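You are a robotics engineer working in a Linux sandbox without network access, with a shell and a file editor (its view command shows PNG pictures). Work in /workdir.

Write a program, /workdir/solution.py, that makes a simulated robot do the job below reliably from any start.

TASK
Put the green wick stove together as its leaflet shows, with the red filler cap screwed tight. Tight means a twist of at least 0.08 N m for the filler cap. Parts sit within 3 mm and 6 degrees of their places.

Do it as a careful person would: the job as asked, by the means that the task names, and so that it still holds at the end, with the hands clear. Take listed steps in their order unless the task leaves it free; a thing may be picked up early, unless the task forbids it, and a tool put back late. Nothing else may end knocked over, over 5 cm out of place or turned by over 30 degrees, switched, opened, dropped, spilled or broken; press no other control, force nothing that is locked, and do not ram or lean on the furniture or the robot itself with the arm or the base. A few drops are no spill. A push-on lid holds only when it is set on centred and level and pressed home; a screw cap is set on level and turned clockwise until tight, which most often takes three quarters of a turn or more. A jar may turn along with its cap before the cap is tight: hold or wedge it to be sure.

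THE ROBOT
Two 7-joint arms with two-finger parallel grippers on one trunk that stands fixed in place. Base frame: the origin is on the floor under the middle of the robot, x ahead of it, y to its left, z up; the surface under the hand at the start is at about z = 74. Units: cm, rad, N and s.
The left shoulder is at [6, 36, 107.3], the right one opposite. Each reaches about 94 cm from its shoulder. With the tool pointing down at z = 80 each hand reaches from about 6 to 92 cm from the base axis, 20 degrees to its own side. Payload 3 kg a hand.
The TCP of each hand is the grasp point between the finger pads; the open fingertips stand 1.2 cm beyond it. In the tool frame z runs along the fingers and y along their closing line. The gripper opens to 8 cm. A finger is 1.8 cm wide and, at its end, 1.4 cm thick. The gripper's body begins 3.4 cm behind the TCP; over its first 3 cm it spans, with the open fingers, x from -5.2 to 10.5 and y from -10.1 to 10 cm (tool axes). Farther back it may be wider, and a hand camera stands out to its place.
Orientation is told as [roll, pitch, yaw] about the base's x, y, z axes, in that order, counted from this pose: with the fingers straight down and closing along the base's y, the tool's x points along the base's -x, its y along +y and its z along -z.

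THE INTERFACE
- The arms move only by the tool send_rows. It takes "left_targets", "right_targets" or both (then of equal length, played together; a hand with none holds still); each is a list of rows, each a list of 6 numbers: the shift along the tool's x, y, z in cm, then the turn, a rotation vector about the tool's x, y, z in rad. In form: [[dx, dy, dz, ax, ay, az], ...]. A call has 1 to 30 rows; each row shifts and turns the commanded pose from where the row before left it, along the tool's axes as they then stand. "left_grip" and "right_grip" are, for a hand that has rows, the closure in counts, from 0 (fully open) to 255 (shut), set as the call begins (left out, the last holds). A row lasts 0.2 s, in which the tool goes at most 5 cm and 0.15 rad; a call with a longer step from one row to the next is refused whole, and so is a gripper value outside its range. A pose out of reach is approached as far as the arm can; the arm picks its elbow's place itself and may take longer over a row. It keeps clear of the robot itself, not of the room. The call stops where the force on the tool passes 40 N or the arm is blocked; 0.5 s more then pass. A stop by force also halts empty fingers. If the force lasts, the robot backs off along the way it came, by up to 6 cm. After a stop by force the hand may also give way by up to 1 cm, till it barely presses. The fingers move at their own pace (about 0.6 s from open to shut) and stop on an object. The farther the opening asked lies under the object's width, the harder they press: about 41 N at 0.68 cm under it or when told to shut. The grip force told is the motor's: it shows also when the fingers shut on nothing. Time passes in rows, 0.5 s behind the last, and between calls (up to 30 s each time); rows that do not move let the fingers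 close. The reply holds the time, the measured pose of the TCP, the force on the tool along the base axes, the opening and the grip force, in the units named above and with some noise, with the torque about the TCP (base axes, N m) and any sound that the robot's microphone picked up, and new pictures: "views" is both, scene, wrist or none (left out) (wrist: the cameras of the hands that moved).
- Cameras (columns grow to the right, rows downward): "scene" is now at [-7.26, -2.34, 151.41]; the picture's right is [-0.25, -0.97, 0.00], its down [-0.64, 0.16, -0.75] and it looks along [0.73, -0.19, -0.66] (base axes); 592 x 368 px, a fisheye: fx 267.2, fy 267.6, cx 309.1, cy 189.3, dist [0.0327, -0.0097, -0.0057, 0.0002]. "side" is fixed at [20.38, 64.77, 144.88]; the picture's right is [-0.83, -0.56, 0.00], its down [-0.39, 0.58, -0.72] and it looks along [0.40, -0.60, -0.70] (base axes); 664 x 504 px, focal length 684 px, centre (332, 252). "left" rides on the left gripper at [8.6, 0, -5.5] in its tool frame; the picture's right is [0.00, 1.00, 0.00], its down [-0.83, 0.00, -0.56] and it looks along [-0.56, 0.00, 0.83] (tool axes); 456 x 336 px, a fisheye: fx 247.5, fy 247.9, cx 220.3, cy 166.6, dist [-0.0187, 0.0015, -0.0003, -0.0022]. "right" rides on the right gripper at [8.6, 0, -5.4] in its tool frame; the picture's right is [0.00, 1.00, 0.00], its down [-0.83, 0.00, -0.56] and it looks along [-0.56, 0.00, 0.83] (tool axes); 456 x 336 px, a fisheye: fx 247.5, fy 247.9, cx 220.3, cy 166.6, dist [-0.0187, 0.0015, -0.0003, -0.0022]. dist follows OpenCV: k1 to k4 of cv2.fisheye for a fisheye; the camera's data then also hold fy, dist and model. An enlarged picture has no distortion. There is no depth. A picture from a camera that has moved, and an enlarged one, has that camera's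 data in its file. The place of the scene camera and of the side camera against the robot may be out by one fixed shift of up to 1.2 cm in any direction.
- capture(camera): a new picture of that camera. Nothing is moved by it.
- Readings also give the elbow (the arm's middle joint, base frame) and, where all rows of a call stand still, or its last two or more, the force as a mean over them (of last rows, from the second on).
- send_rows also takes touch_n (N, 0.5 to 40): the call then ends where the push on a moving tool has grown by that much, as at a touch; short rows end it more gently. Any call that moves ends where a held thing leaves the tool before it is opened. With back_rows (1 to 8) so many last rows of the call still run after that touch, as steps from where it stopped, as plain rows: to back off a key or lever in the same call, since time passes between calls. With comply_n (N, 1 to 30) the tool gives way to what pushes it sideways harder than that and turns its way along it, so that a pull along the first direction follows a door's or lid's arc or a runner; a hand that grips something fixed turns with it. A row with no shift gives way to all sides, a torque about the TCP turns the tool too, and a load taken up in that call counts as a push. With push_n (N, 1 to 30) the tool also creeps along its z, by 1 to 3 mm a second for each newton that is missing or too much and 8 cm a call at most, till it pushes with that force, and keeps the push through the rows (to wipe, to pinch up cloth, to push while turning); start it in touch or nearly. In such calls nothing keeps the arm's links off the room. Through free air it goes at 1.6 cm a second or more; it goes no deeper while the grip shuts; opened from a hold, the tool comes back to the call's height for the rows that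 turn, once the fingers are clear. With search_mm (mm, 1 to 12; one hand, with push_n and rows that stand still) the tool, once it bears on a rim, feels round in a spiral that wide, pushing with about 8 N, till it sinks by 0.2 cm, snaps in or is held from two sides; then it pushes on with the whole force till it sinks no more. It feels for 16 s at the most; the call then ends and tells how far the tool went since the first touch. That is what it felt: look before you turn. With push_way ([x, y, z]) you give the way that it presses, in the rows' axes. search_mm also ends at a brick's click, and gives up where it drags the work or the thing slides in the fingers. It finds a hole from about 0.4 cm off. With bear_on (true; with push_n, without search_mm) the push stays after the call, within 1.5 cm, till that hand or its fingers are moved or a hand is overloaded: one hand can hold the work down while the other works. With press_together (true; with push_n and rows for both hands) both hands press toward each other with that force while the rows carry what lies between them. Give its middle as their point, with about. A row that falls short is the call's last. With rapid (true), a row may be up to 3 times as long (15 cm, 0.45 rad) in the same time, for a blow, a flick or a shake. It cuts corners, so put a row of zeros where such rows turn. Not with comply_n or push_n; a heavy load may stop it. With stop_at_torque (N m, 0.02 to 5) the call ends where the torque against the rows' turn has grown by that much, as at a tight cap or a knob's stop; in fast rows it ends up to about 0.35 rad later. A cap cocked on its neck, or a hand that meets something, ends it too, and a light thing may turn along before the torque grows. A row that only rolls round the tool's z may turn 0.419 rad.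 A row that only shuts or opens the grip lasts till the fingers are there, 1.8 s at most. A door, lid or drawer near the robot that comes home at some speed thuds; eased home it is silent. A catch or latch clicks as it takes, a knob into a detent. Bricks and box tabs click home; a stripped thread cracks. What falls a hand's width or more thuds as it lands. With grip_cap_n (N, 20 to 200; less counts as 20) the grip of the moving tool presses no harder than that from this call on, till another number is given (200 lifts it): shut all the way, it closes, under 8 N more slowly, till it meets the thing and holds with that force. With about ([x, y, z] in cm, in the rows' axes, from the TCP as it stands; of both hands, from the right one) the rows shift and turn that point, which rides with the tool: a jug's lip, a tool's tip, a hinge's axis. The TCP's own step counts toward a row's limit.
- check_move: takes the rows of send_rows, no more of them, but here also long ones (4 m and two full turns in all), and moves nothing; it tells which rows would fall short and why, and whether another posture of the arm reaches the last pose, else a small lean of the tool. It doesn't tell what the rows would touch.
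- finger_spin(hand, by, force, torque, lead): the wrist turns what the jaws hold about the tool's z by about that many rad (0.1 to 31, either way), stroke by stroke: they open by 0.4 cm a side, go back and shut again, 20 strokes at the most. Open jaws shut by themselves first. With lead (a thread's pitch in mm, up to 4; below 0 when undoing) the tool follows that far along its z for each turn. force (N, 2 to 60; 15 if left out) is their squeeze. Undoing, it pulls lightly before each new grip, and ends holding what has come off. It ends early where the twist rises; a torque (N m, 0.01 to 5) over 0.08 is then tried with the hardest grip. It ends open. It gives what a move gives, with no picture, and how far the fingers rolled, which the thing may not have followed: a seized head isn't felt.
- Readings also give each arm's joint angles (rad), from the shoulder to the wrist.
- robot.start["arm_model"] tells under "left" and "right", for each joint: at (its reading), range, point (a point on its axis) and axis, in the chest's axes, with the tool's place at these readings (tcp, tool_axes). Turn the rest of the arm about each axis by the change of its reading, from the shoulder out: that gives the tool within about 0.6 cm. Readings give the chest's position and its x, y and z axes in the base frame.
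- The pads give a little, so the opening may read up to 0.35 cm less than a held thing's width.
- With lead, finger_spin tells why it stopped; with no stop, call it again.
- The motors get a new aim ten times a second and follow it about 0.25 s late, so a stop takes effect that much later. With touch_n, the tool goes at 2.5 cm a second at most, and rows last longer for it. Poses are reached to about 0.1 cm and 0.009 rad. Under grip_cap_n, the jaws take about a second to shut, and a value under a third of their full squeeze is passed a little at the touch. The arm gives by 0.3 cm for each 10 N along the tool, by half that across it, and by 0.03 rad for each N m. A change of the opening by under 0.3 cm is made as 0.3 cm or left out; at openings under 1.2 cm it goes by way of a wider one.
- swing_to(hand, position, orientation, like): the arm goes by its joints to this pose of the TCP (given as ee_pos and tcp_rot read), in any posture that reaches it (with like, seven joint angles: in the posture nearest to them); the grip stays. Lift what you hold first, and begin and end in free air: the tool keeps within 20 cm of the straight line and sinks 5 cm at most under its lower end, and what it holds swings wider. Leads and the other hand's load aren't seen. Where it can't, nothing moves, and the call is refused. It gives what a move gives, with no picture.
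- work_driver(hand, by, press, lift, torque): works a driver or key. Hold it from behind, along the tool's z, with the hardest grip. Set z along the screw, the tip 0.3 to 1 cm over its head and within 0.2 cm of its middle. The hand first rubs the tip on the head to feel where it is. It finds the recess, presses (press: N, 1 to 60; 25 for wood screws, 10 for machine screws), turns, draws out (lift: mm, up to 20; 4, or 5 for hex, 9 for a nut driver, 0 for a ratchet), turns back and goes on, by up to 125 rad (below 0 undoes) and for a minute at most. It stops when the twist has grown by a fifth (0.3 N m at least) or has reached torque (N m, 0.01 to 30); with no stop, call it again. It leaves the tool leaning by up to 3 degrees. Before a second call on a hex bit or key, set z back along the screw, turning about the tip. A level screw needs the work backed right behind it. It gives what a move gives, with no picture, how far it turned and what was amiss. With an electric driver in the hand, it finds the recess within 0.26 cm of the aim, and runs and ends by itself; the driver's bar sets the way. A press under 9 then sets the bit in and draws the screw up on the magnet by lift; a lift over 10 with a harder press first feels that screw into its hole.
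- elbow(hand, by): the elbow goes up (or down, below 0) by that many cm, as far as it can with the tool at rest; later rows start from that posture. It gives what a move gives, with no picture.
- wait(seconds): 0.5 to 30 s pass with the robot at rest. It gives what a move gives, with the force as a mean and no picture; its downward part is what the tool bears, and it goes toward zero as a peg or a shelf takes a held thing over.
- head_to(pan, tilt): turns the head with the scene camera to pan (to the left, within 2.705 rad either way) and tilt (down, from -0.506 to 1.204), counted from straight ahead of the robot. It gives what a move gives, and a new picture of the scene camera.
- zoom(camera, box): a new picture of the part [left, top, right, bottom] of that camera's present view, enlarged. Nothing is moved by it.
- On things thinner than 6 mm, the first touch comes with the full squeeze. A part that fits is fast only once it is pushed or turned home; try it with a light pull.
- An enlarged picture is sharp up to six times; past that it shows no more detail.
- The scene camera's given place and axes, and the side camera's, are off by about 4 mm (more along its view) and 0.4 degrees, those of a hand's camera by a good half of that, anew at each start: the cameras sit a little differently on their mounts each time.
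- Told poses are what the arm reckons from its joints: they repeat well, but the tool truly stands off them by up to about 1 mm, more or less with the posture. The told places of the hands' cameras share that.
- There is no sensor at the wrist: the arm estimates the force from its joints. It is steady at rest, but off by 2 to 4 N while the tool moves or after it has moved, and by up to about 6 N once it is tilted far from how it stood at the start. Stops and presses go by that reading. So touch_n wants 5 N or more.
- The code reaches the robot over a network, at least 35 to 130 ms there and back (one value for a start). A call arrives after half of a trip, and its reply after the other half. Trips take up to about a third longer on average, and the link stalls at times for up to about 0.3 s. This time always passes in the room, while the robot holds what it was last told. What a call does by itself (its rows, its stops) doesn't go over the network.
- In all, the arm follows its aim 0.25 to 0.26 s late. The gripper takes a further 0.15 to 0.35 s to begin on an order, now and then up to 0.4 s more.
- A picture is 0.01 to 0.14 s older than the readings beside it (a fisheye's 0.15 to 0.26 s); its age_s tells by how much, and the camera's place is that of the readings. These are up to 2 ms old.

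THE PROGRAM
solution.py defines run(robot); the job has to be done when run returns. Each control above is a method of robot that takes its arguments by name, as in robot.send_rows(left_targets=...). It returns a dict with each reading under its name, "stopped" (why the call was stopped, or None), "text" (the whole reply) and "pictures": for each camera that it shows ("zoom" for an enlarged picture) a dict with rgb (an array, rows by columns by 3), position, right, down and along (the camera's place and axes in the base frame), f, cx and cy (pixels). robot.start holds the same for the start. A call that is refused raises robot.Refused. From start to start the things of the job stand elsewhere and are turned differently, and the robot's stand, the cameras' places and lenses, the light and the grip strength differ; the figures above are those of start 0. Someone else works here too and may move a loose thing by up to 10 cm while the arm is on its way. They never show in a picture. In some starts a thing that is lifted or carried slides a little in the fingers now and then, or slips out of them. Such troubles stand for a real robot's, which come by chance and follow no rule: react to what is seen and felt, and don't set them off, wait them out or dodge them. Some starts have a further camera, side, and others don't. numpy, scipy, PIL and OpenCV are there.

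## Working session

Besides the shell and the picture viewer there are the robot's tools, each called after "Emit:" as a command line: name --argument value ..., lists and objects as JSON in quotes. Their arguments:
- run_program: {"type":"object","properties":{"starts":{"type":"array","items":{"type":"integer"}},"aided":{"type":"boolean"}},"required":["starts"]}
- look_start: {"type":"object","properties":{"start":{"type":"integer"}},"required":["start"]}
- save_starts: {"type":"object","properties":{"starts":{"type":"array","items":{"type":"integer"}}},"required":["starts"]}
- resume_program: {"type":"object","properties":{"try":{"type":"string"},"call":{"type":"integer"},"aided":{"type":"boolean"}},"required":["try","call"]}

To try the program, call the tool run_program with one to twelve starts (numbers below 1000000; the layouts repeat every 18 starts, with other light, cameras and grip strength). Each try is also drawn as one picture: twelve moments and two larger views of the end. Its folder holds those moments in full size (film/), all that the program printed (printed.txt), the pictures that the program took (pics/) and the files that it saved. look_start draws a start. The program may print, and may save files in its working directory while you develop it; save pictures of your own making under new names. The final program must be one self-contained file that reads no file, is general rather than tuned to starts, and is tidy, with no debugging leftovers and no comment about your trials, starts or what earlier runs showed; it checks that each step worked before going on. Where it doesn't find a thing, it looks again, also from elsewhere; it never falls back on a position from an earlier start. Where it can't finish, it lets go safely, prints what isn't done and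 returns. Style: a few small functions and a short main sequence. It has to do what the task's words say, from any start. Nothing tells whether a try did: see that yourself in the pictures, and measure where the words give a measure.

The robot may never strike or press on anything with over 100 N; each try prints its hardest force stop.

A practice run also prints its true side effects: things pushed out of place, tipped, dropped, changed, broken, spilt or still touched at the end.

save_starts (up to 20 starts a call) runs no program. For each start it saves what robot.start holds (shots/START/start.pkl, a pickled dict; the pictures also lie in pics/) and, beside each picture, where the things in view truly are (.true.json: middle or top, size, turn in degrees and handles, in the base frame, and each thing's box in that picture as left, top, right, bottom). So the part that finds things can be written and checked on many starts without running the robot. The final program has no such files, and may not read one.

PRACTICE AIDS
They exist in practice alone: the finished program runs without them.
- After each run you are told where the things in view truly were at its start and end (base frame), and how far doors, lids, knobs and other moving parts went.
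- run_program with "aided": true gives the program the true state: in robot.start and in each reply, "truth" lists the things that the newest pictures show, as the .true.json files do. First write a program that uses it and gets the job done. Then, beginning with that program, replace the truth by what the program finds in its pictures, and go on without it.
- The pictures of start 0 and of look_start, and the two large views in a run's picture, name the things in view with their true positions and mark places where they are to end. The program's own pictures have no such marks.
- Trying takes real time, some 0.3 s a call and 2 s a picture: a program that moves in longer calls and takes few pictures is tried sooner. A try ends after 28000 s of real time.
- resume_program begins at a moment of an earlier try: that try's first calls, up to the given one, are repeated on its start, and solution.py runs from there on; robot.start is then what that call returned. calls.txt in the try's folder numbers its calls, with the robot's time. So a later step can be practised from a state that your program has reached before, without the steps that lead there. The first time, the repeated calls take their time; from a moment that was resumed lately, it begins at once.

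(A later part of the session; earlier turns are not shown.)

```bash
cd /workdir && cat src/a_*.py src/b_*.py
```

```text
"""Assembles the wick stove in the order of its leaflet.

Every part is known by its shape. Its pose is found by fitting that shape to
the edges in enlarged pictures: on the table, in the hand and on the stove.
Poses are 4 x 4 frames, lengths are in cm, and a part's origin is the middle
of its foot, with z toward its top.
"""
import functools

import cv2
import numpy as np
from numpy.linalg import inv, norm
from scipy.spatial import cKDTree
from scipy.spatial.transform import Rotation

TABLE = 74.0
BOARD_TOP = TABLE + 0.9
UP = np.array([0.0, 0.0, 1.0])
DOWN = np.diag([-1.0, 1.0, -1.0, 1.0])
THIRDS = np.radians([0, 120, 240])
DICE = np.random.default_rng(0)


class Trouble(Exception):
    """A step did not go as planned."""


# ---------------------------------------------------------------- frames

def frame(at=(0, 0, 0), turn=(0, 0, 0)):
    """The frame (or frames) at a place, turned by a rotation vector."""
    at, turn = np.broadcast_arrays(np.asarray(at, float), np.asarray(turn, float))
    pose = np.zeros(at.shape[:-1] + (4, 4))
    pose[..., :3, :3] = Rotation.from_rotvec(np.array(turn).reshape(-1, 3)).as_matrix().reshape(at.shape + (3,))
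    pose[..., :3, 3] = at
    pose[..., 3, 3] = 1
    return pose


def spin(angle):
    return frame(turn=np.multiply.outer(angle, UP))


def pitch(angle):
    return frame(turn=np.multiply.outer(angle, [0, 1, 0]))


def lift(height):
    return frame(np.multiply.outer(height, UP))


def apply(pose, points):
    return points @ pose[..., :3, :3].swapaxes(-1, -2) + pose[..., None, :3, 3]


def nudge(pose, change, pivot):
    """Shifts a pose and turns it about one of its own points, along the base axes."""
    middle = pose[..., :3, :3] @ pivot + pose[..., :3, 3]
    return frame(middle + change[..., :3], change[..., 3:6]) @ frame(-middle) @ pose


def turn_of(pose):
    return Rotation.from_matrix(pose[..., :3, :3]).as_rotvec()


def tilt_of(pose):
    return np.arccos(np.clip(pose[..., 2, 2], -1, 1))


def place_of(pose):
    return pose[..., :3, 3]


def respin(pose, like, turns):
    """Of the poses that look the same, the one that is turned most like another."""
    options = pose @ spin(turns)
    return options[np.einsum("nij,ij->n", options[:, :3, :3], like[:3, :3]).argmax()]


def unit(vectors):
    return vectors / (norm(vectors, axis=-1, keepdims=True) + 1e-9)


def around(angles, radius=1.0):
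    return radius * np.stack([np.cos(angles), np.sin(angles), 0 * angles], -1)


def spaced(start, end, step):
    """Evenly spaced points between two, ends included."""
    return np.linspace(start, end, int(np.ceil(norm(np.subtract(end, start)) / step)) + 1)


# ---------------------------------------------------------------- shapes

class Shape:
    """A body as the wires that show as edges, the solids that hide them, and a cloud of its surface."""

    def __init__(self, colour, step=0.25):
        self.colour, self.step = colour, step
        self.wires = np.zeros((0, 7))
        self.cloud = np.zeros((0, 3))
        self.cones, self.blocks = [], []

    def middle(self):
        return UP * self.cloud[:, 2].max() / 2

    def sample(self):
        return np.random.default_rng(0).permutation(self.cloud)[:40]

    def radius(self):
        return norm(self.cloud - self.middle, axis=1).max()

    def wire(self, points, tangents, thickness=0.0):
        """An edge; one with a thickness shows as its two flanks."""
        tangents = np.broadcast_to(unit(tangents), points.shape)
        for side in {thickness, -thickness}:
            self.wires = np.r_[self.wires, np.c_[points, tangents, np.full(len(points), side)]]
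        return self

    def circle(self, radius, z, thickness=0.0, at=(0, 0, 0)):
        angles = np.linspace(0, 2 * np.pi, int(np.clip(6.3 * radius / self.step, 16, 90)), endpoint=False)
        return self.wire(around(angles, radius) + at + z * UP, around(angles + np.pi / 2), thickness)

    def flanks(self, radius, low, high, at=(0, 0, 0), step=None):
        return self.wire(spaced(low * UP, high * UP, step or self.step) + at, UP, radius)

    def turned(self, *profile, at=(0, 0, 0)):
        """A surface of revolution through points (radius, z)."""
        for start, end in zip(profile, profile[1:]):
            self.cones.append((*at[:2], *start, *end))
            for radius, z in spaced(start, end, 2 * self.step):
                angles = np.linspace(0, 2 * np.pi, int(3.2 * radius / self.step) + 1, endpoint=False)
                self.cloud = np.r_[self.cloud, around(angles, radius) + at + z * UP]
        return self

    def block(self, low, high, pose=np.eye(4)):
        self.blocks.append((inv(pose), np.array(low, float), np.array(high, float)))
        sides = [spaced(a, b, 2 * self.step) for a, b in zip(low, high)]
        grid = np.stack(np.meshgrid(*sides), -1).reshape(-1, 3)
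        outer = (grid == low) | (grid == high)
        self.cloud = np.r_[self.cloud, apply(pose, grid[outer.any(1)])]
        on_edge = outer.sum(1) == 2
        return self.wire(apply(pose, grid[on_edge]), ~outer[on_edge] @ pose[:3, :3].T)

    def outline(self, eye, stride=1):
        """Points and directions of the edges as seen from an eye in the shape's own frame."""
        points, tangents, thickness = np.split(self.wires[::stride], [3, 6], axis=1)
        sight = eye - points
        sight = sight - (sight * tangents).sum(-1, keepdims=True) * tangents
        sine = np.clip(thickness / (norm(sight, axis=-1, keepdims=True) + 1e-9), -0.99, 0.99)
        sight = unit(sight)
        return points + thickness * (np.sqrt(1 - sine ** 2) * np.cross(tangents, sight) + sine * sight), tangents

    def hides(self, points, eye):
        """Which points lie behind the shape for an eye, all in the shape's own frame."""
        ray = unit(eye - points) + 1e-6
        start = points + 0.12 * ray
        hidden = np.zeros(start.shape[:-1], bool)
        slope = ray[..., 0] / ray[..., 2], ray[..., 1] / ray[..., 2]
        for x, y, r0, z0, r1, z1 in self.cones:
            u, v = (start[..., i] - c + (z0 - start[..., 2]) * slope[i] for i, c in enumerate((x, y)))
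            du, dv, dr = (z1 - z0) * slope[0], (z1 - z0) * slope[1], r1 - r0
            a, b = du * du + dv * dv - dr * dr + 1e-12, u * du + v * dv - (r0 - 0.01) * dr
            square = b * b - a * (u * u + v * v - (r0 - 0.01) ** 2)
            for sign in (1, -1):
                along = (sign * np.sqrt(np.abs(square)) - b) / a
                ahead = (z0 + along * (z1 - z0) - start[..., 2]) * ray[..., 2] > 0
                hidden |= (square > 0) & (along > 0) & (along < 1) & ahead
        for into, low, high in self.blocks:
            origin, way = apply(into, start), ray @ into[:3, :3].T
            a, b = (low + 0.01 - origin) / way, (high - 0.01 - origin) / way
            enter, leave = np.maximum(np.minimum(a, b).max(-1), 0), np.maximum(a, b).min(-1)
            hidden |= (enter < leave) & (leave < norm(eye - start, axis=-1))
        return hidden

    def gaps(self, poses, cloud):
        """The distance from each of the shape's blocks to the nearest point of a cloud, for each pose."""
        gaps = []
        for into, low, high in self.blocks:
            local = apply((frame(-(low + high) / 2) @ into @ inv(poses)).astype(np.float32), cloud.astype(np.float32))
            outside = np.maximum(np.abs(local) - ((high - low) / 2).astype(np.float32), 0)
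            gaps.append(np.sqrt(np.einsum("...i,...i", outside, outside).min(-1, initial=400)))
        return np.stack(gaps, -1)


SOCKETS = around(THIRDS, 8.0)
NECK = np.array([-7.4, 0, 0])


def base_shape():
    shape = Shape("green", 0.3).turned((9.55, 0), (9.55, 4.2), (8.9, 4.9), (2, 5), (2, 6.9), (3.4, 6.9), (3.4, 7.2),
                                       (1.1, 7.2), (1.1, 8.4), (0.8, 8.8), (0, 8.8))
    shape.circle(8.8, 4.33, 0.7).circle(3.4, 7.2).circle(0.8, 8.8)
    for at in SOCKETS:
        shape.turned((1.05, 5), (1.05, 7.2), (0.8, 7.2), (0.62, 7), at=at)
        shape.circle(1.05, 7.2, at=at).circle(0.62, 7, at=at).flanks(1.05, 5.6, 7, at=at)
    return shape.turned((0.95, 5), (0.95, 6.2), (0, 6.2), at=NECK).circle(0.73, 6.27, at=NECK)


def support_shape():
    shape = Shape("dark").turned((5.3, 0), (5.3, 0.6), (7.4, 0.6), (7.4, 0))
    for z in (0, 0.6):
        shape.circle(5.28, z).circle(7.43, z)
    for at, angle in zip(SOCKETS, THIRDS):
        shape.turned((0.45, 0), (0.45, 0.6), (1.2, 0.6), (1.2, 0), at=at)
        shape.circle(1.2, 0, at=at).circle(1.2, 0.6, at=at).circle(0.45, 0.6, at=at)
        shape.block((3.6, -0.3, 0.6), (7.35, 0.3, 2.4), spin(angle + np.pi))
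    flat = shape.wires[:, :2]
    joints = (norm(flat, axis=1) < 7.44) & (norm(flat[:, None] - SOCKETS[:, :2], axis=-1).min(1) < 1.21)
    shape.wires = shape.wires[~joints]
    return shape


def tube_shape(colour, radius, height):
    return Shape(colour).turned((radius, 0), (radius, height)).flanks(radius, 0.4, height - 0.4)


@functools.lru_cache(maxsize=None)
def hand_shape(opening):
    """The gripper at an opening, in the tool frame; the first four blocks are its fingers."""
    shape = Shape("dark", 50)
    for side in (np.eye(4), spin(np.pi)):
        shape.block((-0.9, opening / 2, -0.9), (0.9, opening / 2 + 1.5, 1.2), side)
        shape.block((-1.05, opening / 2, -3.4), (1.05, opening / 2 + 2.7, -0.9), side)
    shape.block((-2.2, -10.2, -4.6), (2.2, 10.2, -3.4)).block((-3.2, -10.2, -10.5), (3.2, 10.2, -4.6))
    shape.block((6, -2.2, -10.5), (10.7, 2.2, -3.4)).block((-5.2, -4, -11), (-3, 4, -5.5))
    return shape.block((-7, -7, -26), (7, 7, -10.5))


BASE = base_shape()
CAP = (Shape("red", 0.12).turned((1.44, 0), (1.44, 1.7), (0, 1.7))
       .circle(1.45, 0.03).circle(1.43, 1.68).flanks(1.45, 0.1, 1.6))
RING = (Shape("brass").turned((5.4, 0), (5.4, 1.1), (5.2, 1.1), (5.2, 0.4), (2.48, 0.4), (2.48, 1.0), (2.3, 1.3),
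                              (2.1, 0.4), (1.57, 0.4), (1.57, 2.16), (1.39, 2.4), (1.16, 2.4), (1.16, 0))
        .circle(5.3, 1.0, 0.2).circle(2.48, 1.0).circle(1.57, 2.18).circle(1.16, 2.4))
INNER = (Shape("holes").turned((1.9, 0), (1.9, 8.26), (0, 8.5)).flanks(1.9, 0.4, 7.8)
         .circle(1.9, 0.1, 0.1).circle(1.9, 8.1, 0.1).circle(1.95, 8.26))
OUTER = tube_shape("holes", 2.75, 9.2).circle(2.75, 0.14, 0.12).circle(2.75, 9.1, 0.12)
SHIELD = tube_shape("blue", 4.9, 10.4).circle(4.87, 0.1, 0.08).circle(4.85, 10.28, 0.13)
LEG = (Shape("rod", 0.12).turned((0.6, 0), (0.6, 14), (0.35, 14), (0.35, 14.7), (0.11, 15.2))
       .flanks(0.6, 0.2, 13.8, step=0.5).circle(0.6, 0).circle(0.6, 14).circle(0.1, 15.2)
       .flanks(0.34, 14.1, 14.7, step=0.06))
SUPPORT = support_shape()
RACK = np.array([(-10.4, -40.4, 0), (-5.9, -23, 2.8)])
BOARD = Shape("wood", 0.75).block((-12.25, -43, -0.9), (12.25, 43, 0)).block(*RACK)
LEAFLET = Shape("paper", 0.75).block((0, -21, 0), (0.1, 21, 28.2), frame((-9.65, 0, 0), (0, 0.35, 0)))


# ---------------------------------------------------------------- parts

ROUND = np.radians(np.arange(0, 360, 15))
LEANS = (0, 12, -12, 24, -24, 35, -35, 45, -45)
STEEP_LEANS = (60, -60, 72, -72, 90, -90, 112, -112, 135, -135)


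def holds(at, leans=LEANS, backs=(0, 0.3, 0.6), turns=(0,)):
    """Tool poses on a part: leaning about the closing line, and drawn back a little from the grasp point."""
    return [frame(at) @ spin(turn) @ pitch(np.radians(lean)) @ DOWN @ lift(-back)
            for turn in turns for lean in leans for back in backs]


class Part:
    """How a kind of part is gripped and where it belongs, in the frame of the stove's base."""

    def __init__(self, shape, width, grips, seats, stages, steepest=36, turns=ROUND):
        self.shape, self.width, self.turns = shape, width, turns
        self.seats = frame(np.reshape(seats, (-1, 3)))
        self.stages = stages
        self.steepest = np.radians(steepest)
        self.approach, self.release = min(width + 2.4, 8.0), width + 1.0
        grips = np.array(grips)
        self.grips = grips[hand_shape(self.approach).gaps(grips, shape.cloud).min(-1) > 0.15]
        self.leans = tilt_of(self.grips @ DOWN)
        off = place_of(self.grips) - place_of(grips[0])
        off_middle = np.abs(place_of(self.grips)[:, 2] - shape.middle[2]) / shape.radius
        self.weakness = norm(off[:, :2], axis=1) + np.where(self.leans < 0.8, np.maximum(off[:, 2], 0), off_middle)
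        self.bounds = Shape(None, 50).block(shape.cloud.min(0), shape.cloud.max(0))


def side_holds(heights, backs):
    return [hold for height in heights for hold in holds(height * UP, STEEP_LEANS, backs)]


def rod_holds(heights, leans):
    """Holds on a rod that lies on the ground: the fingers' lowest corner reaches 0.4 cm past its axis."""
    backs = 1.2 + (0.9 * np.abs(np.cos(np.radians(leans))) - 0.4) / np.abs(np.sin(np.radians(leans)))
    return [holds(height * UP, [lean], [back])[0] for height in heights for lean, back in zip(leans, backs)]


def tube_holds(height):
    by_top = holds((height - 2.0) * UP, backs=(0, 0.5)) + holds((height - 1.3) * UP, backs=(0, 0.6))
    return by_top + side_holds((1.0, height / 2, height - 1.0), (0, 0.7))


CAP_HOLDS = holds(1.5 * UP, LEANS + STEEP_LEANS[:4]) + side_holds((0.85, 0.2), (0.3, 0.6))
LEG_HOLDS = holds(12.4 * UP, backs=(0, 0.5)) + rod_holds((12,), (45, -45)) + rod_holds((1, 4, 7, 10, 13), STEEP_LEANS)
RIB_HOLDS = holds((-5.5, 0, 2.15), LEANS[:5], (0, 0.3), turns=(np.pi / 2, -np.pi / 2))
PARTS = {
    "filler cap": Part(CAP, 2.8, CAP_HOLDS, NECK + 5 * UP, (2.6,), 1),
    "burner ring": Part(RING, 3.1, holds(2.7 * UP, LEANS[:5]), 7.2 * UP, (3.0,)),
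    "inner chimney": Part(INNER, 4.0, tube_holds(8.5), 7.6 * UP, (3.4,)),
    "outer chimney": Part(OUTER, 5.8, tube_holds(9.2), 7.6 * UP, (10.2, 2.0)),
    "heat shield": Part(SHIELD, 0.3, holds((0, 4.85, 10.5), turns=(0, np.pi)), 7.6 * UP, (11.0, 2.0)),
    "pan support": Part(SUPPORT, 3.8, RIB_HOLDS, 19 * UP, (2.6,), turns=THIRDS),
}
LEGS = ("first leg", "second leg", "third leg")
PARTS.update(dict.fromkeys(LEGS, Part(LEG, 1.2, LEG_HOLDS, SOCKETS + 5 * UP, (3.8,), 46)))
RACK_HOLES = np.array([[-8.15, y, 0] for y in (-25.9, -31.7, -37.5)])
ORDER = ("filler cap", "burner ring", "inner chimney", "outer chimney", "heat shield", *LEGS, "pan support")


# ---------------------------------------------------------------- vision

def ramp(values, low, high):
    return np.clip((values - low) / (high - low), 0, 1)


def blur(image, width):
    return cv2.GaussianBlur(image, (0, 0), width)


class View:
    """An enlarged picture: its camera's pose, what may screen a thing in it, and the share of it that should show."""

    def __init__(self, picture, pose, target, tint=(0, 0)):
        self.pose, self.f, self.tint = pose, picture["f"], tint
        self.centre = np.array([picture["cx"], picture["cy"]])
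        self.image = blur(picture["rgb"].astype(np.float32), 0.8) + 12
        self.size = np.array(self.image.shape[1::-1])
        self.detail = self.scale(target)
        self.screens, self.share = [], 0.75
        self.maps = {}

    @property
    def eye(self):
        return self.pose[:3, 3]

    def project(self, points):
        local = (points - self.eye) @ self.pose[:3, :3]
        return self.f * local[..., :2] / np.maximum(local[..., 2:], 0.1) + self.centre

    def scale(self, point):
        """Pixels to a cm at a point."""
        return self.f / max((point - self.eye) @ self.pose[:3, 2], 1.0)

    def covers(self, pixels):
        return ((pixels > 2) & (pixels < self.size - 3)).all(-1)

    def read(self, image, pixels):
        column, row = np.moveaxis(np.clip(np.rint(pixels), 0, self.size - 1).astype(int), -1, 0)
        return image[row, column]

    def tones(self):
        """Red and blue against green, and brightness against the picture's own, as logarithms."""
        red, green, blue = np.moveaxis(np.log(blur(self.image, np.clip(0.05 * self.detail, 0.5, 2))), -1, 0)
        return red - green - self.tint[0], blue - green - self.tint[1], green - np.median(green)

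    def colour(self, name):
        """How much each pixel looks like a material."""
        warm, cool, light = self.tones()
        plain = ramp(np.abs(warm - 0.03) + np.abs(cool + 0.04), 0.3, 0.14)
        if name == "holes":
            dot = 0.08 * self.detail
            smooth = np.log(blur(self.image[..., 1], dot))
            xx, xy, yy = (cv2.Sobel(smooth, -1, 2 - k, k, scale=dot ** 2) for k in range(3))
            dots = ramp(np.sqrt(np.abs(xx * yy - xy * xy)), 0.015, 0.06)
            return ramp(blur(dots, 4 * dot), 0.1, 0.5) * ramp(cool, -0.6, -0.4)
        if name == "rod":
            wide, narrow = (cv2.morphologyEx(plain, cv2.MORPH_OPEN, np.ones((int(width * self.detail) | 1,) * 2))
                            for width in (2.5, 0.5))
            return np.maximum(0.3 * plain, narrow - wide)
        return {"red": ramp(warm, 0.5, 0.7), "green": ramp(-warm, 0.15, 0.3) * ramp(-cool, 0.08, 0.2),
                "brass": ramp(-cool, 0.55, 0.75),
                "blue": np.maximum(ramp(cool, 0.15, 0.35), 0.6 * ramp(cool, -0.1, 0.02) * ramp(-light, 0.4, 0.7)),
                "dark": plain * ramp(-light, 0.3, 0.55), "paper": plain * ramp(light, -0.1, 0.15),
                "wood": ramp(warm, 0.03, 0.13) * ramp(-cool, 0.12, 0.24)}[name]

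    def grain(self, width):
        """The direction of the edges near each pixel, as a vector at twice their normal's angle."""
        across, down = (cv2.Sobel(self.image, -1, *way, scale=0.125) / self.image for way in ((1, 0), (0, 1)))
        field = np.dstack([(across ** 2 - down ** 2).sum(-1), 2 * (across * down).sum(-1)])
        field /= (across ** 2 + down ** 2).sum(-1, keepdims=True) + 0.025 ** 2
        return blur(field, width) * (1 + 0.6 * width)

    def nearest_edge(self, pixels, normals, reach):
        """How far along each normal the nearest clear edge lies, in pixels, and how clear it is."""
        offsets = np.arange(-np.ceil(reach) - 2, np.ceil(reach) + 2.1, 0.5)
        probes = (pixels[:, None] + offsets[:, None] * normals[:, None]).astype(np.float32)
        aside = (normals[:, None, ::-1] * [0.75, -0.75]).astype(np.float32)
        one, two = (cv2.remap(self.image, probes + shift, None, cv2.INTER_LINEAR, borderMode=cv2.BORDER_REPLICATE)
                    for shift in (aside, -aside))
        step = norm((one + two)[:, 2:] - (one + two)[:, :-2], axis=-1) / 2
        contrast = np.maximum(step - norm(one - two, axis=-1)[:, 1:-1], 0) / one[:, 1:-1].mean(-1)
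        clear = np.tanh(contrast[:, 1:-1] / 0.04)
        before, here, after, offsets = step[:, :-2], step[:, 1:-1], step[:, 2:], offsets[2:-2]
        merit = (here > before) * (here >= after) * clear * np.exp(-(offsets / reach) ** 2)
        peak = np.arange(len(pixels)), merit.argmax(1)
        vertex = (before - after)[peak] / ((before - 2 * here + after)[peak] - 1e-9) / 4
        return offsets[peak[1]] + np.clip(vertex, -0.5, 0.5), clear[peak] * (merit[peak] > 0)

    def map(self, make, *args):
        if (make, args) not in self.maps:
            self.maps[make, args] = make(self, *args)
        return self.maps[make, args]


def edges(shape, pose, view, stride=1, screens=()):
    """The shape's edges in a view: points in its own frame, pixels, normals, and which of them show."""
    eye = apply(inv(pose), view.eye[None])
    points, tangents = shape.outline(eye, stride)
    world = apply(pose, points)
    pixels = view.project(world)
    along = unit(view.project(apply(pose, points + 0.01 * tangents)) - pixels)
    shown = ~shape.hides(points, eye)
    sight = spaced(view.eye, world.mean(0), 2.0) if screens else None
    for other, place in screens:
        if norm(sight - apply(place, other.middle[None]), axis=1).min() < other.radius + shape.radius:
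            shown &= ~other.hides(apply(inv(place), world), apply(inv(place), view.eye[None]))
    return points, pixels, along[..., ::-1] * [1, -1], shown


def filled(shape, poses, views):
    """How much of the shape's area has its colour, for each pose."""
    cloud = apply(poses, shape.sample)
    total = count = 0
    for view in views:
        pixels = view.project(cloud)
        inside = view.covers(pixels)
        total += (view.read(view.map(View.colour, shape.colour), pixels) * inside).sum(-1)
        count += inside.sum(-1)
    return total / np.maximum(count, 30)


def likeness(shape, poses, views, slack, screened=False):
    """How well the run of the edges agrees with each pose, to within a slack in cm."""
    total = count = 0
    stride = len(shape.wires) // 150 + 1
    for view in views:
        _, pixels, normals, shown = edges(shape, poses, view, stride, view.screens if screened else ())
        grain = view.read(view.map(View.grain, max(round(slack * view.detail), 1)), pixels)
        x, y = normals[..., 0], normals[..., 1]
        inside = shown & view.covers(pixels)
        total += (np.tanh(grain[..., 0] * (x * x - y * y) + grain[..., 1] * 2 * x * y) * inside).sum(-1)
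        count += inside.sum(-1)
    return total / np.maximum(count, 0.7 * shown.sum(-1) + 1)


def exposed(shape, pose, views):
    """The share of the shape's edges that other things leave open to view."""
    return np.mean([edges(shape, pose, view, 2, view.screens)[3].sum() / (edges(shape, pose, view, 2)[3].sum() + 1)
                    for view in views])


def refine(shape, views, place, doubt, reaches=(0.25, 0.18, 0.12, 0.08, 0.06, 0.05)):
    """Fits the unknowns of place(unknowns, view) to the edges; gives them and the share of edges that agree."""
    doubt = np.array(doubt, float)
    unknowns = np.zeros(len(doubt))
    for reach in reaches:
        slopes, misses, clearness, widths = [], [], [], []
        for view in views:
            poses = place(unknowns + 1e-4 * np.eye(len(doubt) + 1, len(doubt), -1), view)
            points, pixels, normals, shown = edges(shape, poses[0], view, 1, view.screens)
            shown &= view.covers(pixels)
            if shown.any():
                width = max(reach * view.scale(apply(poses[0], points[shown]).mean(0)), 1.5)
                miss, clear = view.nearest_edge(pixels[shown], normals[shown], width)
                moved = view.project(apply(poses[1:], points[shown])) - pixels[shown]
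                slopes.append((moved * normals[shown]).sum(-1).T / 1e-4)
                misses.append(miss), clearness.append(clear), widths.append(np.full(len(miss), width))
        if sum(map(len, misses)) < 20:
            return unknowns, 0.0
        slope, miss, clear, width = map(np.concatenate, (slopes, misses, clearness, widths))
        change = np.zeros(len(doubt))
        for tight in (1.0, 0.5, 0.35):
            weight = 0.3 * clear / (1 + ((miss - slope @ change) / (tight * width)) ** 2)
            change = np.linalg.solve(slope.T * weight @ slope + np.diag(doubt ** -2),
                                     slope.T @ (weight * miss) - unknowns / doubt ** 2)
        unknowns += change
    return unknowns, float(np.mean(clear * np.exp(-((miss - slope @ change) / width) ** 2)))


def settle(shape, views, pose, doubt):
    """Gives (merit, pose) for the pose near a given one that fits the edges best."""
    change, agreed = refine(shape, views, lambda unknowns, view: nudge(pose, unknowns, shape.middle), doubt)
    pose = nudge(pose, change, shape.middle)
    coloured = min(0.4 + 3 * filled(shape, pose, views), 1)
    in_sight = min(exposed(shape, pose, views) / views[-1].share, 1) ** 2
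    return coloured * in_sight * (agreed + likeness(shape, pose, views, 0.1, True)) / 2, pose


def merit_of(fit):
    return fit[0]


def distinct(shape, poses, scores, count):
    """The best poses that are not near copies of one another."""
    marks = apply(poses, shape.middle + np.outer([-4, 4], UP)).reshape(-1, 6)
    scores, chosen = scores.copy(), []
    while len(chosen) < count and scores.max(initial=-np.inf) > -np.inf:
        chosen.append(scores.argmax())
        scores[norm(marks - marks[chosen[-1]], axis=1) < 2.0] = -np.inf
    return poses[chosen]


def in_batches(function, items, size):
    return np.concatenate([function(items[k:k + size]) for k in range(0, len(items), size)])


def search(shape, views, poses, doubt, count=4):
    """Improves the likeliest of many guesses; gives (merit, pose) for the best."""
    def merit(poses, slack):
        return likeness(shape, poses, views, slack) + 0.5 * filled(shape, poses, views)

    poses = poses[np.argsort(-in_batches(lambda batch: filled(shape, batch, views), poses, 2000))[:2500]]
    poses = distinct(shape, poses, in_batches(lambda batch: merit(batch, 0.4), poses, 300), 3 * count)
    for slack in (0.4, 0.3, 0.2, 0.15, 0.1):
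        changes = DICE.normal(size=(len(poses), 60, 6)) * np.minimum(doubt, [1, 1, 1, 0.2, 0.2, 0.2]) * slack * 1.3
        changes[:, 0] = 0
        brood = nudge(poses[:, None], changes, shape.middle)
        scores = merit(brood, slack)
        poses = distinct(shape, brood[np.arange(len(poses)), scores.argmax(1)], scores.max(1), max(len(poses) - 2, count))
    fits = [settle(shape, views, pose, doubt) for pose in poses]
    return max(fits, key=merit_of)


def refit(shape, views, pose, guesses, doubt, slides=()):
    """Gives (merit, pose) for the fit at a believed pose, unless a guess or a slide along its axis is clearly better."""
    near = max(settle(shape, views, pose, doubt), search(shape, views, pose[None], np.multiply(doubt, 0.6), 1), key=merit_of)
    others = [settle(shape, views, pose @ lift(slide), doubt) for slide in slides]
    far = max([search(shape, views, guesses.reshape(-1, 4, 4), doubt, 3), *others], key=merit_of)
    apart = norm(apply(near[1], shape.sample) - apply(far[1], shape.sample), axis=1).max()
    return far if far[0] > near[0] + 0.08 * min(apart / 0.6, 1) else near
```

```bash
cd /workdir && cat src/c_*.py src/d_*.py
```

```text
# ---------------------------------------------------------------- the robot

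def camera_pose(picture):
    pose = frame(picture["position"])
    pose[:3, :3] = Rotation.from_matrix(np.array([picture[axis] for axis in ("right", "down", "along")]).T).as_matrix()
    return pose


class Link:
    """The robot, with its newest readings."""

    def __init__(self, robot):
        self.robot, self.readings = robot, dict(robot.start)

    def call(self, control, **arguments):
        try:
            reply = getattr(self.robot, control)(**arguments)
        except self.robot.Refused as refusal:
            raise Trouble(f"{control} was refused: {refusal}") from refusal
        self.readings.update(reply)
        return reply


class Camera:
    """A fisheye camera, with what has been learnt of its mount and its colour cast."""

    def __init__(self, link, name):
        self.link, self.name = link, name
        self.lens = link.robot.start["pictures"][name]
        self.error, self.tint = np.eye(4), np.zeros(2)

    def enlarge(self, pose, points, margin):
        """A view of some points and a margin in cm about them, the camera being at a pose."""
        lens, local = self.lens, apply(inv(pose @ self.error), points)
        angle = np.arctan2(norm(local[:, :2], axis=1), local[:, 2])
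        bent = angle * np.polyval([*lens["dist"][::-1], 1], np.minimum(angle, 1.2) ** 2)
        pixels = lens["f"] * bent[:, None] * unit(local[:, :2]) + [lens["cx"], lens["cy"]]
        border = lens["f"] * margin / norm(local, axis=1, keepdims=True)
        size = lens["rgb"].shape[1::-1]
        low, high = np.clip((pixels - border).min(0), 0, size), np.clip((pixels + border).max(0), 0, size)
        if (high - low).min() < 12:
            raise Trouble("the place to look at is out of view")
        picture = self.link.call("zoom", camera=self.name, box=[*low.tolist(), *high.tolist()])["pictures"]["zoom"]
        return View(picture, camera_pose(picture) @ self.error, points.mean(0), self.tint)


class Arm:
    """One arm: what it can reach, and its moves."""

    def __init__(self, link, side):
        self.link, self.side = link, side
        self.sign = 1 if side == "left" else -1
        self.shoulder = np.array([6.0, 36.0 * self.sign, 107.3])
        self.rest = frame((36, 50 * self.sign, 112)) @ DOWN
        self.camera = Camera(link, side)
        self.mount = inv(self.pose) @ camera_pose(self.camera.lens)
        self.holding = self.held = self.source = None

    def reading(self, name):
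        return self.link.readings[f"{self.side}_{name}"]

    @property
    def pose(self):
        return frame(self.reading("ee_pos"), Rotation.from_euler("xyz", self.reading("tcp_rot")).as_rotvec()) @ DOWN

    @property
    def hand(self):
        return hand_shape(round(max(self.reading("opening"), 0.0), 1))

    @property
    def grips(self):
        """Whether the fingers press on something as wide as the part that they should hold."""
        width = PARTS[self.holding].width
        return self.reading("finger_force") > 4 and abs(self.reading("opening") - width) < max(0.5 * min(width, 1), 0.17)

    def wrist(self, poses):
        """Where the middle of the wrist stands for tool poses."""
        axis = poses[..., :3, 2]
        flange = place_of(poses) - 20.7 * axis
        outward = flange - self.shoulder
        return flange - 8.8 * unit(outward - (outward * axis).sum(-1, keepdims=True) * axis)

    def angles(self, poses):
        """The tool's lean, the wrist's turn from the middle of its range, and the heading that goes with that."""
        lean = unit(np.cross(poses[..., :3, 2], UP)) * tilt_of(poses @ DOWN)[..., None]
        level = frame(turn=-lean) @ poses @ DOWN
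        outward = place_of(poses) - self.shoulder
        middle = np.arctan2(outward[..., 1], outward[..., 0]) - self.sign * np.pi / 4
        wound = (np.arctan2(level[..., 1, 0], level[..., 0, 0]) - middle + np.pi) % (2 * np.pi) - np.pi
        return lean, wound, middle + wound

    def strain(self, poses, rise=0.0):
        """What tool poses cost the arm if it must also rise from them; infinite where it can't take them."""
        lean, wound, _ = self.angles(poses)
        lean = norm(lean, axis=-1)
        stretch = np.array([norm(self.wrist(lift(up) @ poses) - self.shoulder, axis=-1) for up in (0.0, rise)])
        cost = 1.5 * lean + 0.04 * wound ** 2 + 0.12 * np.maximum(stretch.max(0) - 66, 0)
        fits = (lean < 0.86) & (np.abs(wound) < 2.6) & (stretch.max(0) < 71) & (stretch.min(0) > 22)
        return np.where(fits, cost, np.inf)

    def path(self, start, end, step=4.0, turn=0.13):
        """Tool poses along the straight way between two, turning within the wrist's range."""
        lean, _, heading = self.angles(np.array([start, end]))
        swing = norm(lean[1] - lean[0]) + abs(heading[1] - heading[0])
        count = int(max(norm(place_of(end) - place_of(start)) / step, swing / turn)) + 2
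        place, lean, heading = (np.linspace(*ends, count) for ends in ((place_of(start), place_of(end)), lean, heading))
        return frame(place, lean) @ spin(heading) @ DOWN

    def rows(self, poses):
        steps = inv(poses[:-1]) @ poses[1:]
        return np.c_[place_of(steps), turn_of(steps)].tolist()

    def can_pass(self, poses):
        """Whether the robot reckons that the tool can go through these poses."""
        legs = [self.path(start, end, 200, 1.2)[1:] for start, end in zip([self.pose, *poses], poses)]
        reply = self.link.call("check_move", **{f"{self.side}_targets": self.rows(np.concatenate([[self.pose], *legs]))})
        return "fall short" not in reply["text"]

    def drive(self, target, step=4.0, **options):
        """Moves toward a pose; gives why the arm stopped early, if it did."""
        rows = self.rows(self.path(self.pose, target, step))
        for first in range(0, len(rows), 30):
            stopped = self.link.call("send_rows", **{f"{self.side}_targets": rows[first:first + 30]}, **options)["stopped"]
            if stopped:
                return stopped
        return None

    def move(self, target, step=4.0):
        stopped = self.drive(target, step)
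        miss = inv(target) @ self.pose
        if stopped or norm(place_of(miss)) > 0.8 or norm(turn_of(miss)) > 0.06:
            raise Trouble(f"the {self.side} hand did not get there: {stopped or 'out of reach'}")

    def feel(self, target, step=0.25):
        """Creeps toward a pose; tells whether it touched something on the way."""
        return bool(self.drive(target, step, touch_n=6))

    def swing_home(self):
        """From high up, brings the arm into its resting posture, with the elbow out of the head camera's way."""
        self.link.call("swing_to", hand=self.side, position=place_of(self.rest).tolist(), orientation=[0, 0, 0],
                       like=[-0.44 * self.sign, -0.72, 0, 2.6, 0, 1.26, -0.44 * self.sign])

    def grip(self, opening):
        counts = int(np.clip(round(255 * (1 - opening / 8)), 0, 255))
        self.link.call("send_rows", **{f"{self.side}_targets": [[0] * 6], f"{self.side}_grip": counts})


# ---------------------------------------------------------------- the bench

FIXTURES = {"board": BOARD, "leaflet": LEAFLET, "base": BASE}
LOOSE = (1, 1, 1, 0.3, 0.3, 0.3)
SNUG = (0.3, 0.3, 0.3, 0.05, 0.05, 0.05)
LEVEL = (1, 1, 0.005, 0.001, 0.001, 0.3)
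SURE = {CAP: 0.65, RING: 0.6, INNER: 0.73, OUTER: 0.68, SHIELD: 0.6, LEG: 0.6, SUPPORT: 0.55}


def shape_of(name):
    return FIXTURES[name] if name in FIXTURES else PARTS[name].shape


def grounded(shape, poses):
    """Poses shifted so that the shape's middle is over the origin and its lowest point at height 0."""
    poses = frame(-place_of(poses)) @ poses @ frame(-shape.middle)
    return lift(-apply(poses, shape.cloud)[..., 2].min(-1)) @ poses


@functools.lru_cache(maxsize=None)
def rests(shape):
    """The ways in which a shape may rest on the origin."""
    if shape is BASE or shape is LEAFLET:
        return spin(np.radians(np.arange(-180, 180, 10) if shape is BASE else np.arange(-40, 41, 5)))
    tips = {CAP: (28, 90), INNER: (14, 90), OUTER: (14, 90), SHIELD: (90,), LEG: (77, 90, 103)}.get(shape, ())
    ways = [spin(np.radians(np.arange(0, 120, 10)))] if shape is SUPPORT else [] if shape is LEG else [[np.eye(4)]]
    ways += [spin(ROUND if tip > 45 else ROUND[::3]) @ pitch(np.radians(tip)) for tip in tips]
    return grounded(shape, np.concatenate(ways))


def grid(middle, spans, step):
    sides = [spaced(centre - span, centre + span, step) for centre, span in zip(middle, spans)]
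    return np.stack(np.meshgrid(*sides), -1).reshape(-1, 3)


class Bench:
    """The robot's arms and cameras, and where it believes things to be."""

    def __init__(self, robot):
        self.link = Link(robot)
        self.arms = [Arm(self.link, side) for side in ("left", "right")]
        self.head = Camera(self.link, "scene")
        self.poses = {}
        self.mounted = []
        self.tight = False

    def middle(self, name):
        return apply(self.poses[name], shape_of(name).middle[None])[0]

    def bodies(self, but=()):
        """Shapes and poses of the things that stand about."""
        held = [arm.holding for arm in self.arms]
        return [(shape_of(name), pose) for name, pose in self.poses.items() if name not in (*but, *held)]

    def cloud(self, near, within, but=()):
        cloud = np.concatenate([np.zeros((0, 3))] + [apply(pose, shape.cloud) for shape, pose in self.bodies(but)])
        return cloud[(norm((cloud - near)[:, :2], axis=1) < within) & (cloud[:, 2] > BOARD_TOP - 0.1)]

    def ground(self, points):
        """The height of the board or the table under points."""
        if "board" not in self.poses:
            return np.full(points.shape[:-1], BOARD_TOP)
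        on_board = (np.abs(apply(inv(self.poses["board"]), points)[..., :2]) < BOARD.cloud.max(0)[:2]).all(-1)
        return np.where(on_board, BOARD_TOP, TABLE)

    def guesses(self, name, middle, spans, step):
        """Resting poses of a thing all over a patch, where no other thing is known to be."""
        shape, places = shape_of(name), grid(middle, (*spans, 0), step)
        places[:, 2] = TABLE if shape is LEAFLET else self.ground(places)
        if name in LEGS:
            on_board = apply(inv(self.poses["board"]), places)[:, :2]
            places[((on_board > RACK[0, :2]) & (on_board < RACK[1, :2])).all(-1), 2] += RACK[1, 2]
        for other, pose in self.bodies(but=(name, "board")):
            taken = cKDTree(apply(pose, np.r_[other.cloud, other.cloud * [0.4, 0.4, 1]])[:, :2])
            room = 4 if other is LEAFLET else min(shape.cloud[:, 0].max() - 0.3, 3.5)
            places = places[taken.query(places[:, :2])[0] > room]
        return (frame(places)[:, None] @ rests(shape)).reshape(-1, 4, 4)

    def perches(self, name, middle, span, count=60000):
        """Poses of a thing all over a patch and at any tilt, each lowered till it bears on what is under it."""
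        shape, relief = shape_of(name), np.full((400, 400), TABLE)
        cloud = self.cloud(middle, 2 * span, but=(name,))
        np.maximum.at(relief, tuple(np.rint(cloud[:, :2]).astype(int).T), cloud[:, 2])
        turns = Rotation.from_quat(DICE.normal(size=(count, 4))).as_rotvec()
        poses = frame(middle + DICE.uniform(-span, span, (count, 3)), turns) @ frame(-shape.middle)
        poses = poses[tilt_of(poses) < 2.2]
        points = apply(poses, shape.sample)
        under = np.maximum(relief[tuple(np.rint(points[..., :2].transpose(2, 0, 1)).astype(int))], self.ground(points))
        return lift((under - points[..., 2]).max(1)) @ poses

    def headroom(self, name, pose):
        """How far a thing's lowest point is above the ground; below zero where it is surely under it."""
        points = apply(pose, shape_of(name).cloud)
        heights, ground = points[:, 2], self.ground(points)
        return max((heights - ground).min(), 0) + min(heights.min() - ground.min(), 0)

    def note(self, name, pose):
        """Keeps a thing's pose, resting it on the ground if it is about there."""
        headroom = self.headroom(name, pose)
        self.poses[name] = lift(-headroom) @ pose if headroom < 0.5 else pose

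    def free_seats(self, name):
        """The places on the stove where a part may go."""
        taken = [place_of(self.poses[other]) for other in self.mounted if PARTS[other] is PARTS[name]]
        seats = self.poses["base"] @ PARTS[name].seats
        return seats[[all(norm(place_of(seat) - place) > 3 for place in taken) for seat in seats]]

    def shift_base(self, pose):
        for name in self.mounted:
            self.poses[name] = pose @ inv(self.poses["base"]) @ self.poses[name]
        self.poses["base"] = pose

    # ---- moving about

    def crowding(self, arm, poses, opening, cloud):
        """What tool poses cost for coming near things; infinite where the hand would touch one."""
        hand = hand_shape(opening)
        corners = apply(poses, hand.cloud)
        gaps = hand.gaps(poses, cloud)
        wrist = arm.wrist(poses)
        fingers = gaps[:, :4].min(-1)
        body = np.minimum(gaps[:, 4:].min(-1), norm(cloud - wrist[:, None], axis=-1).min(-1, initial=20) - 8)
        clear = (fingers > 0.1) & (body > 0.4) & ((corners[..., 2] - self.ground(corners)).min(-1) > 0.15)
        cost = 0.15 / np.clip(fingers, 0.1, 2) + 1.2 / np.clip(body, 0.1, 4)
        return np.where(clear & (wrist[:, 2] > BOARD_TOP + 8), cost, np.inf)

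    def cost(self, arm, poses, opening, rise, but=()):
        """What it costs to have the tool at each of many poses."""
        flat = poses.reshape(-1, 4, 4)
        cost = arm.strain(flat, rise)
        fit = np.isfinite(cost)
        if fit.any():
            cloud = self.cloud(place_of(flat[fit]).mean(0), 30, but)
            cloud = cloud[cloud[:, 2] > place_of(flat[fit])[:, 2].min() - 7]
            cost[fit] += in_batches(lambda batch: self.crowding(arm, batch, opening, cloud), flat[fit], 50)
        return cost.reshape(poses.shape[:-2])

    def travel(self, arm, target):
        """Takes the tool up, across and down to a pose, no higher than it must go to pass over things."""
        if target is not arm.rest:
            self.park(self.other_arm(arm))
        start, cloud = arm.pose, self.cloud(place_of(target), 200)
        for height in np.arange(min(start[2, 3], target[2, 3]), 125, 1.5):
            ends = [lift(max(height - pose[2, 3], 0)) @ pose for pose in (start, target)]
            way = arm.path(*ends, 3, 0.25)
            near = cloud[cloud[:, 2] > height - 22]
            near = near[cKDTree(place_of(way)[:, :2]).query(near[:, :2])[0] < 25]
            gap = min(arm.hand.gaps(way, near).min(), apply(way, arm.hand.cloud)[..., 2].min() - BOARD_TOP)
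            if arm.holding:
                bounds, load = PARTS[arm.holding].bounds, way @ arm.held
                gap = min(gap, bounds.gaps(load, near).min() - 1, apply(load, bounds.cloud)[..., 2].min() - BOARD_TOP - 1)
            if gap > 2.5:
                break
        for pose in (*ends, target):
            if np.abs(inv(pose) @ arm.pose - np.eye(4)).max() > 0.03:
                arm.move(pose, 3.0 if arm.holding else 4.0)

    def park(self, *arms):
        """Takes arms to rest; one whose joints don't allow the straight way rises and swings there."""
        for arm in arms:
            if norm(place_of(arm.pose) - place_of(arm.rest)) > 2:
                try:
                    self.travel(arm, arm.rest)
                except Trouble:
                    arm.drive(lift(arm.rest[2, 3] - arm.pose[2, 3]) @ arm.pose)
                arm.swing_home()

    def nearest_arm(self, point):
        return self.arms[int(point[1] < self.poses["base"][1, 3])]

    def other_arm(self, arm):
        return self.arms[arm is self.arms[0]]

    # ---- looking

    def look(self, arm, name, pose=None, margin=1.5, share=0.75):
        """A hand camera's view of a thing, with what may hide it."""
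        self.link.call("wait", seconds=0.5)
        points = apply(self.poses[name] if pose is None else pose, shape_of(name).cloud)
        view = arm.camera.enlarge(arm.pose @ arm.mount, points, margin)
        view.screens, view.share = [(arm.hand, arm.pose)] + self.bodies(but=(name,)), share
        if arm.holding not in (None, name):
            view.screens.append((shape_of(arm.holding), arm.pose @ arm.held))
        return view

    def hidden(self, name, points, eyes):
        """The share of some points that other things hide from each eye."""
        hidden = np.zeros((len(eyes), len(points)), bool)
        for shape, pose in self.bodies(but=(name,)):
            if norm(apply(pose, shape.middle[None]) - points.mean(0)) < shape.radius + 20:
                hidden |= shape.hides(apply(inv(pose), points), apply(inv(pose), eyes)[:, None])
        return hidden.mean(1)

    def visit(self, arm, name, earlier=(), distance=9.0):
        """Takes a hand camera to where it sees a thing well, away from where earlier views were taken."""
        shape, middle = shape_of(name), self.middle(name)
        points = apply(self.poses[name], shape.cloud[::len(shape.cloud) // 25])
        aside = unit(np.cross(middle - arm.shoulder, UP))
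        away = max(points[:, 2].max() - middle[2], shape.radius) + distance
        poses = np.concatenate([frame(middle, lean * aside) @ spin(ROUND) @ DOWN @ lift(-away - further)
                                for lean in (-0.35, 0, 0.25, 0.5) for further in (0, 6)])
        eyes = place_of(poses @ arm.mount)
        cost = self.cost(arm, poses, 8.0, 0.0) + 4 * self.hidden(name, points, eyes)
        cost += 0.04 * norm(eyes - middle, axis=1) + 0.1 * np.abs(arm.angles(poses)[2] - arm.angles(arm.pose)[2])
        for view in earlier:
            cost += 0.2 * np.maximum(13 - norm((eyes - view.eye)[:, :2], axis=1), 0)
        if not np.isfinite(cost.min()):
            raise Trouble(f"no hand gets a view of the {name}")
        self.travel(arm, poses[cost.argmin()])

    def views_of(self, arm, name, distances=(9.0, 9.0), margin=2.0, earlier=()):
        views = []
        for distance in distances:
            self.visit(arm, name, [*earlier, *views], distance)
            views.append(self.look(arm, name, margin=margin))
        return views

    def head_views(self, points, margin, pan=0.0):
        """Views of the head camera about some points, with the arms out of the way."""
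        self.park(*self.arms)
        pose = camera_pose(self.link.call("head_to", pan=pan, tilt=0.9)["pictures"]["scene"])
        return [self.head.enlarge(pose, point[None], margin) for point in points]
```

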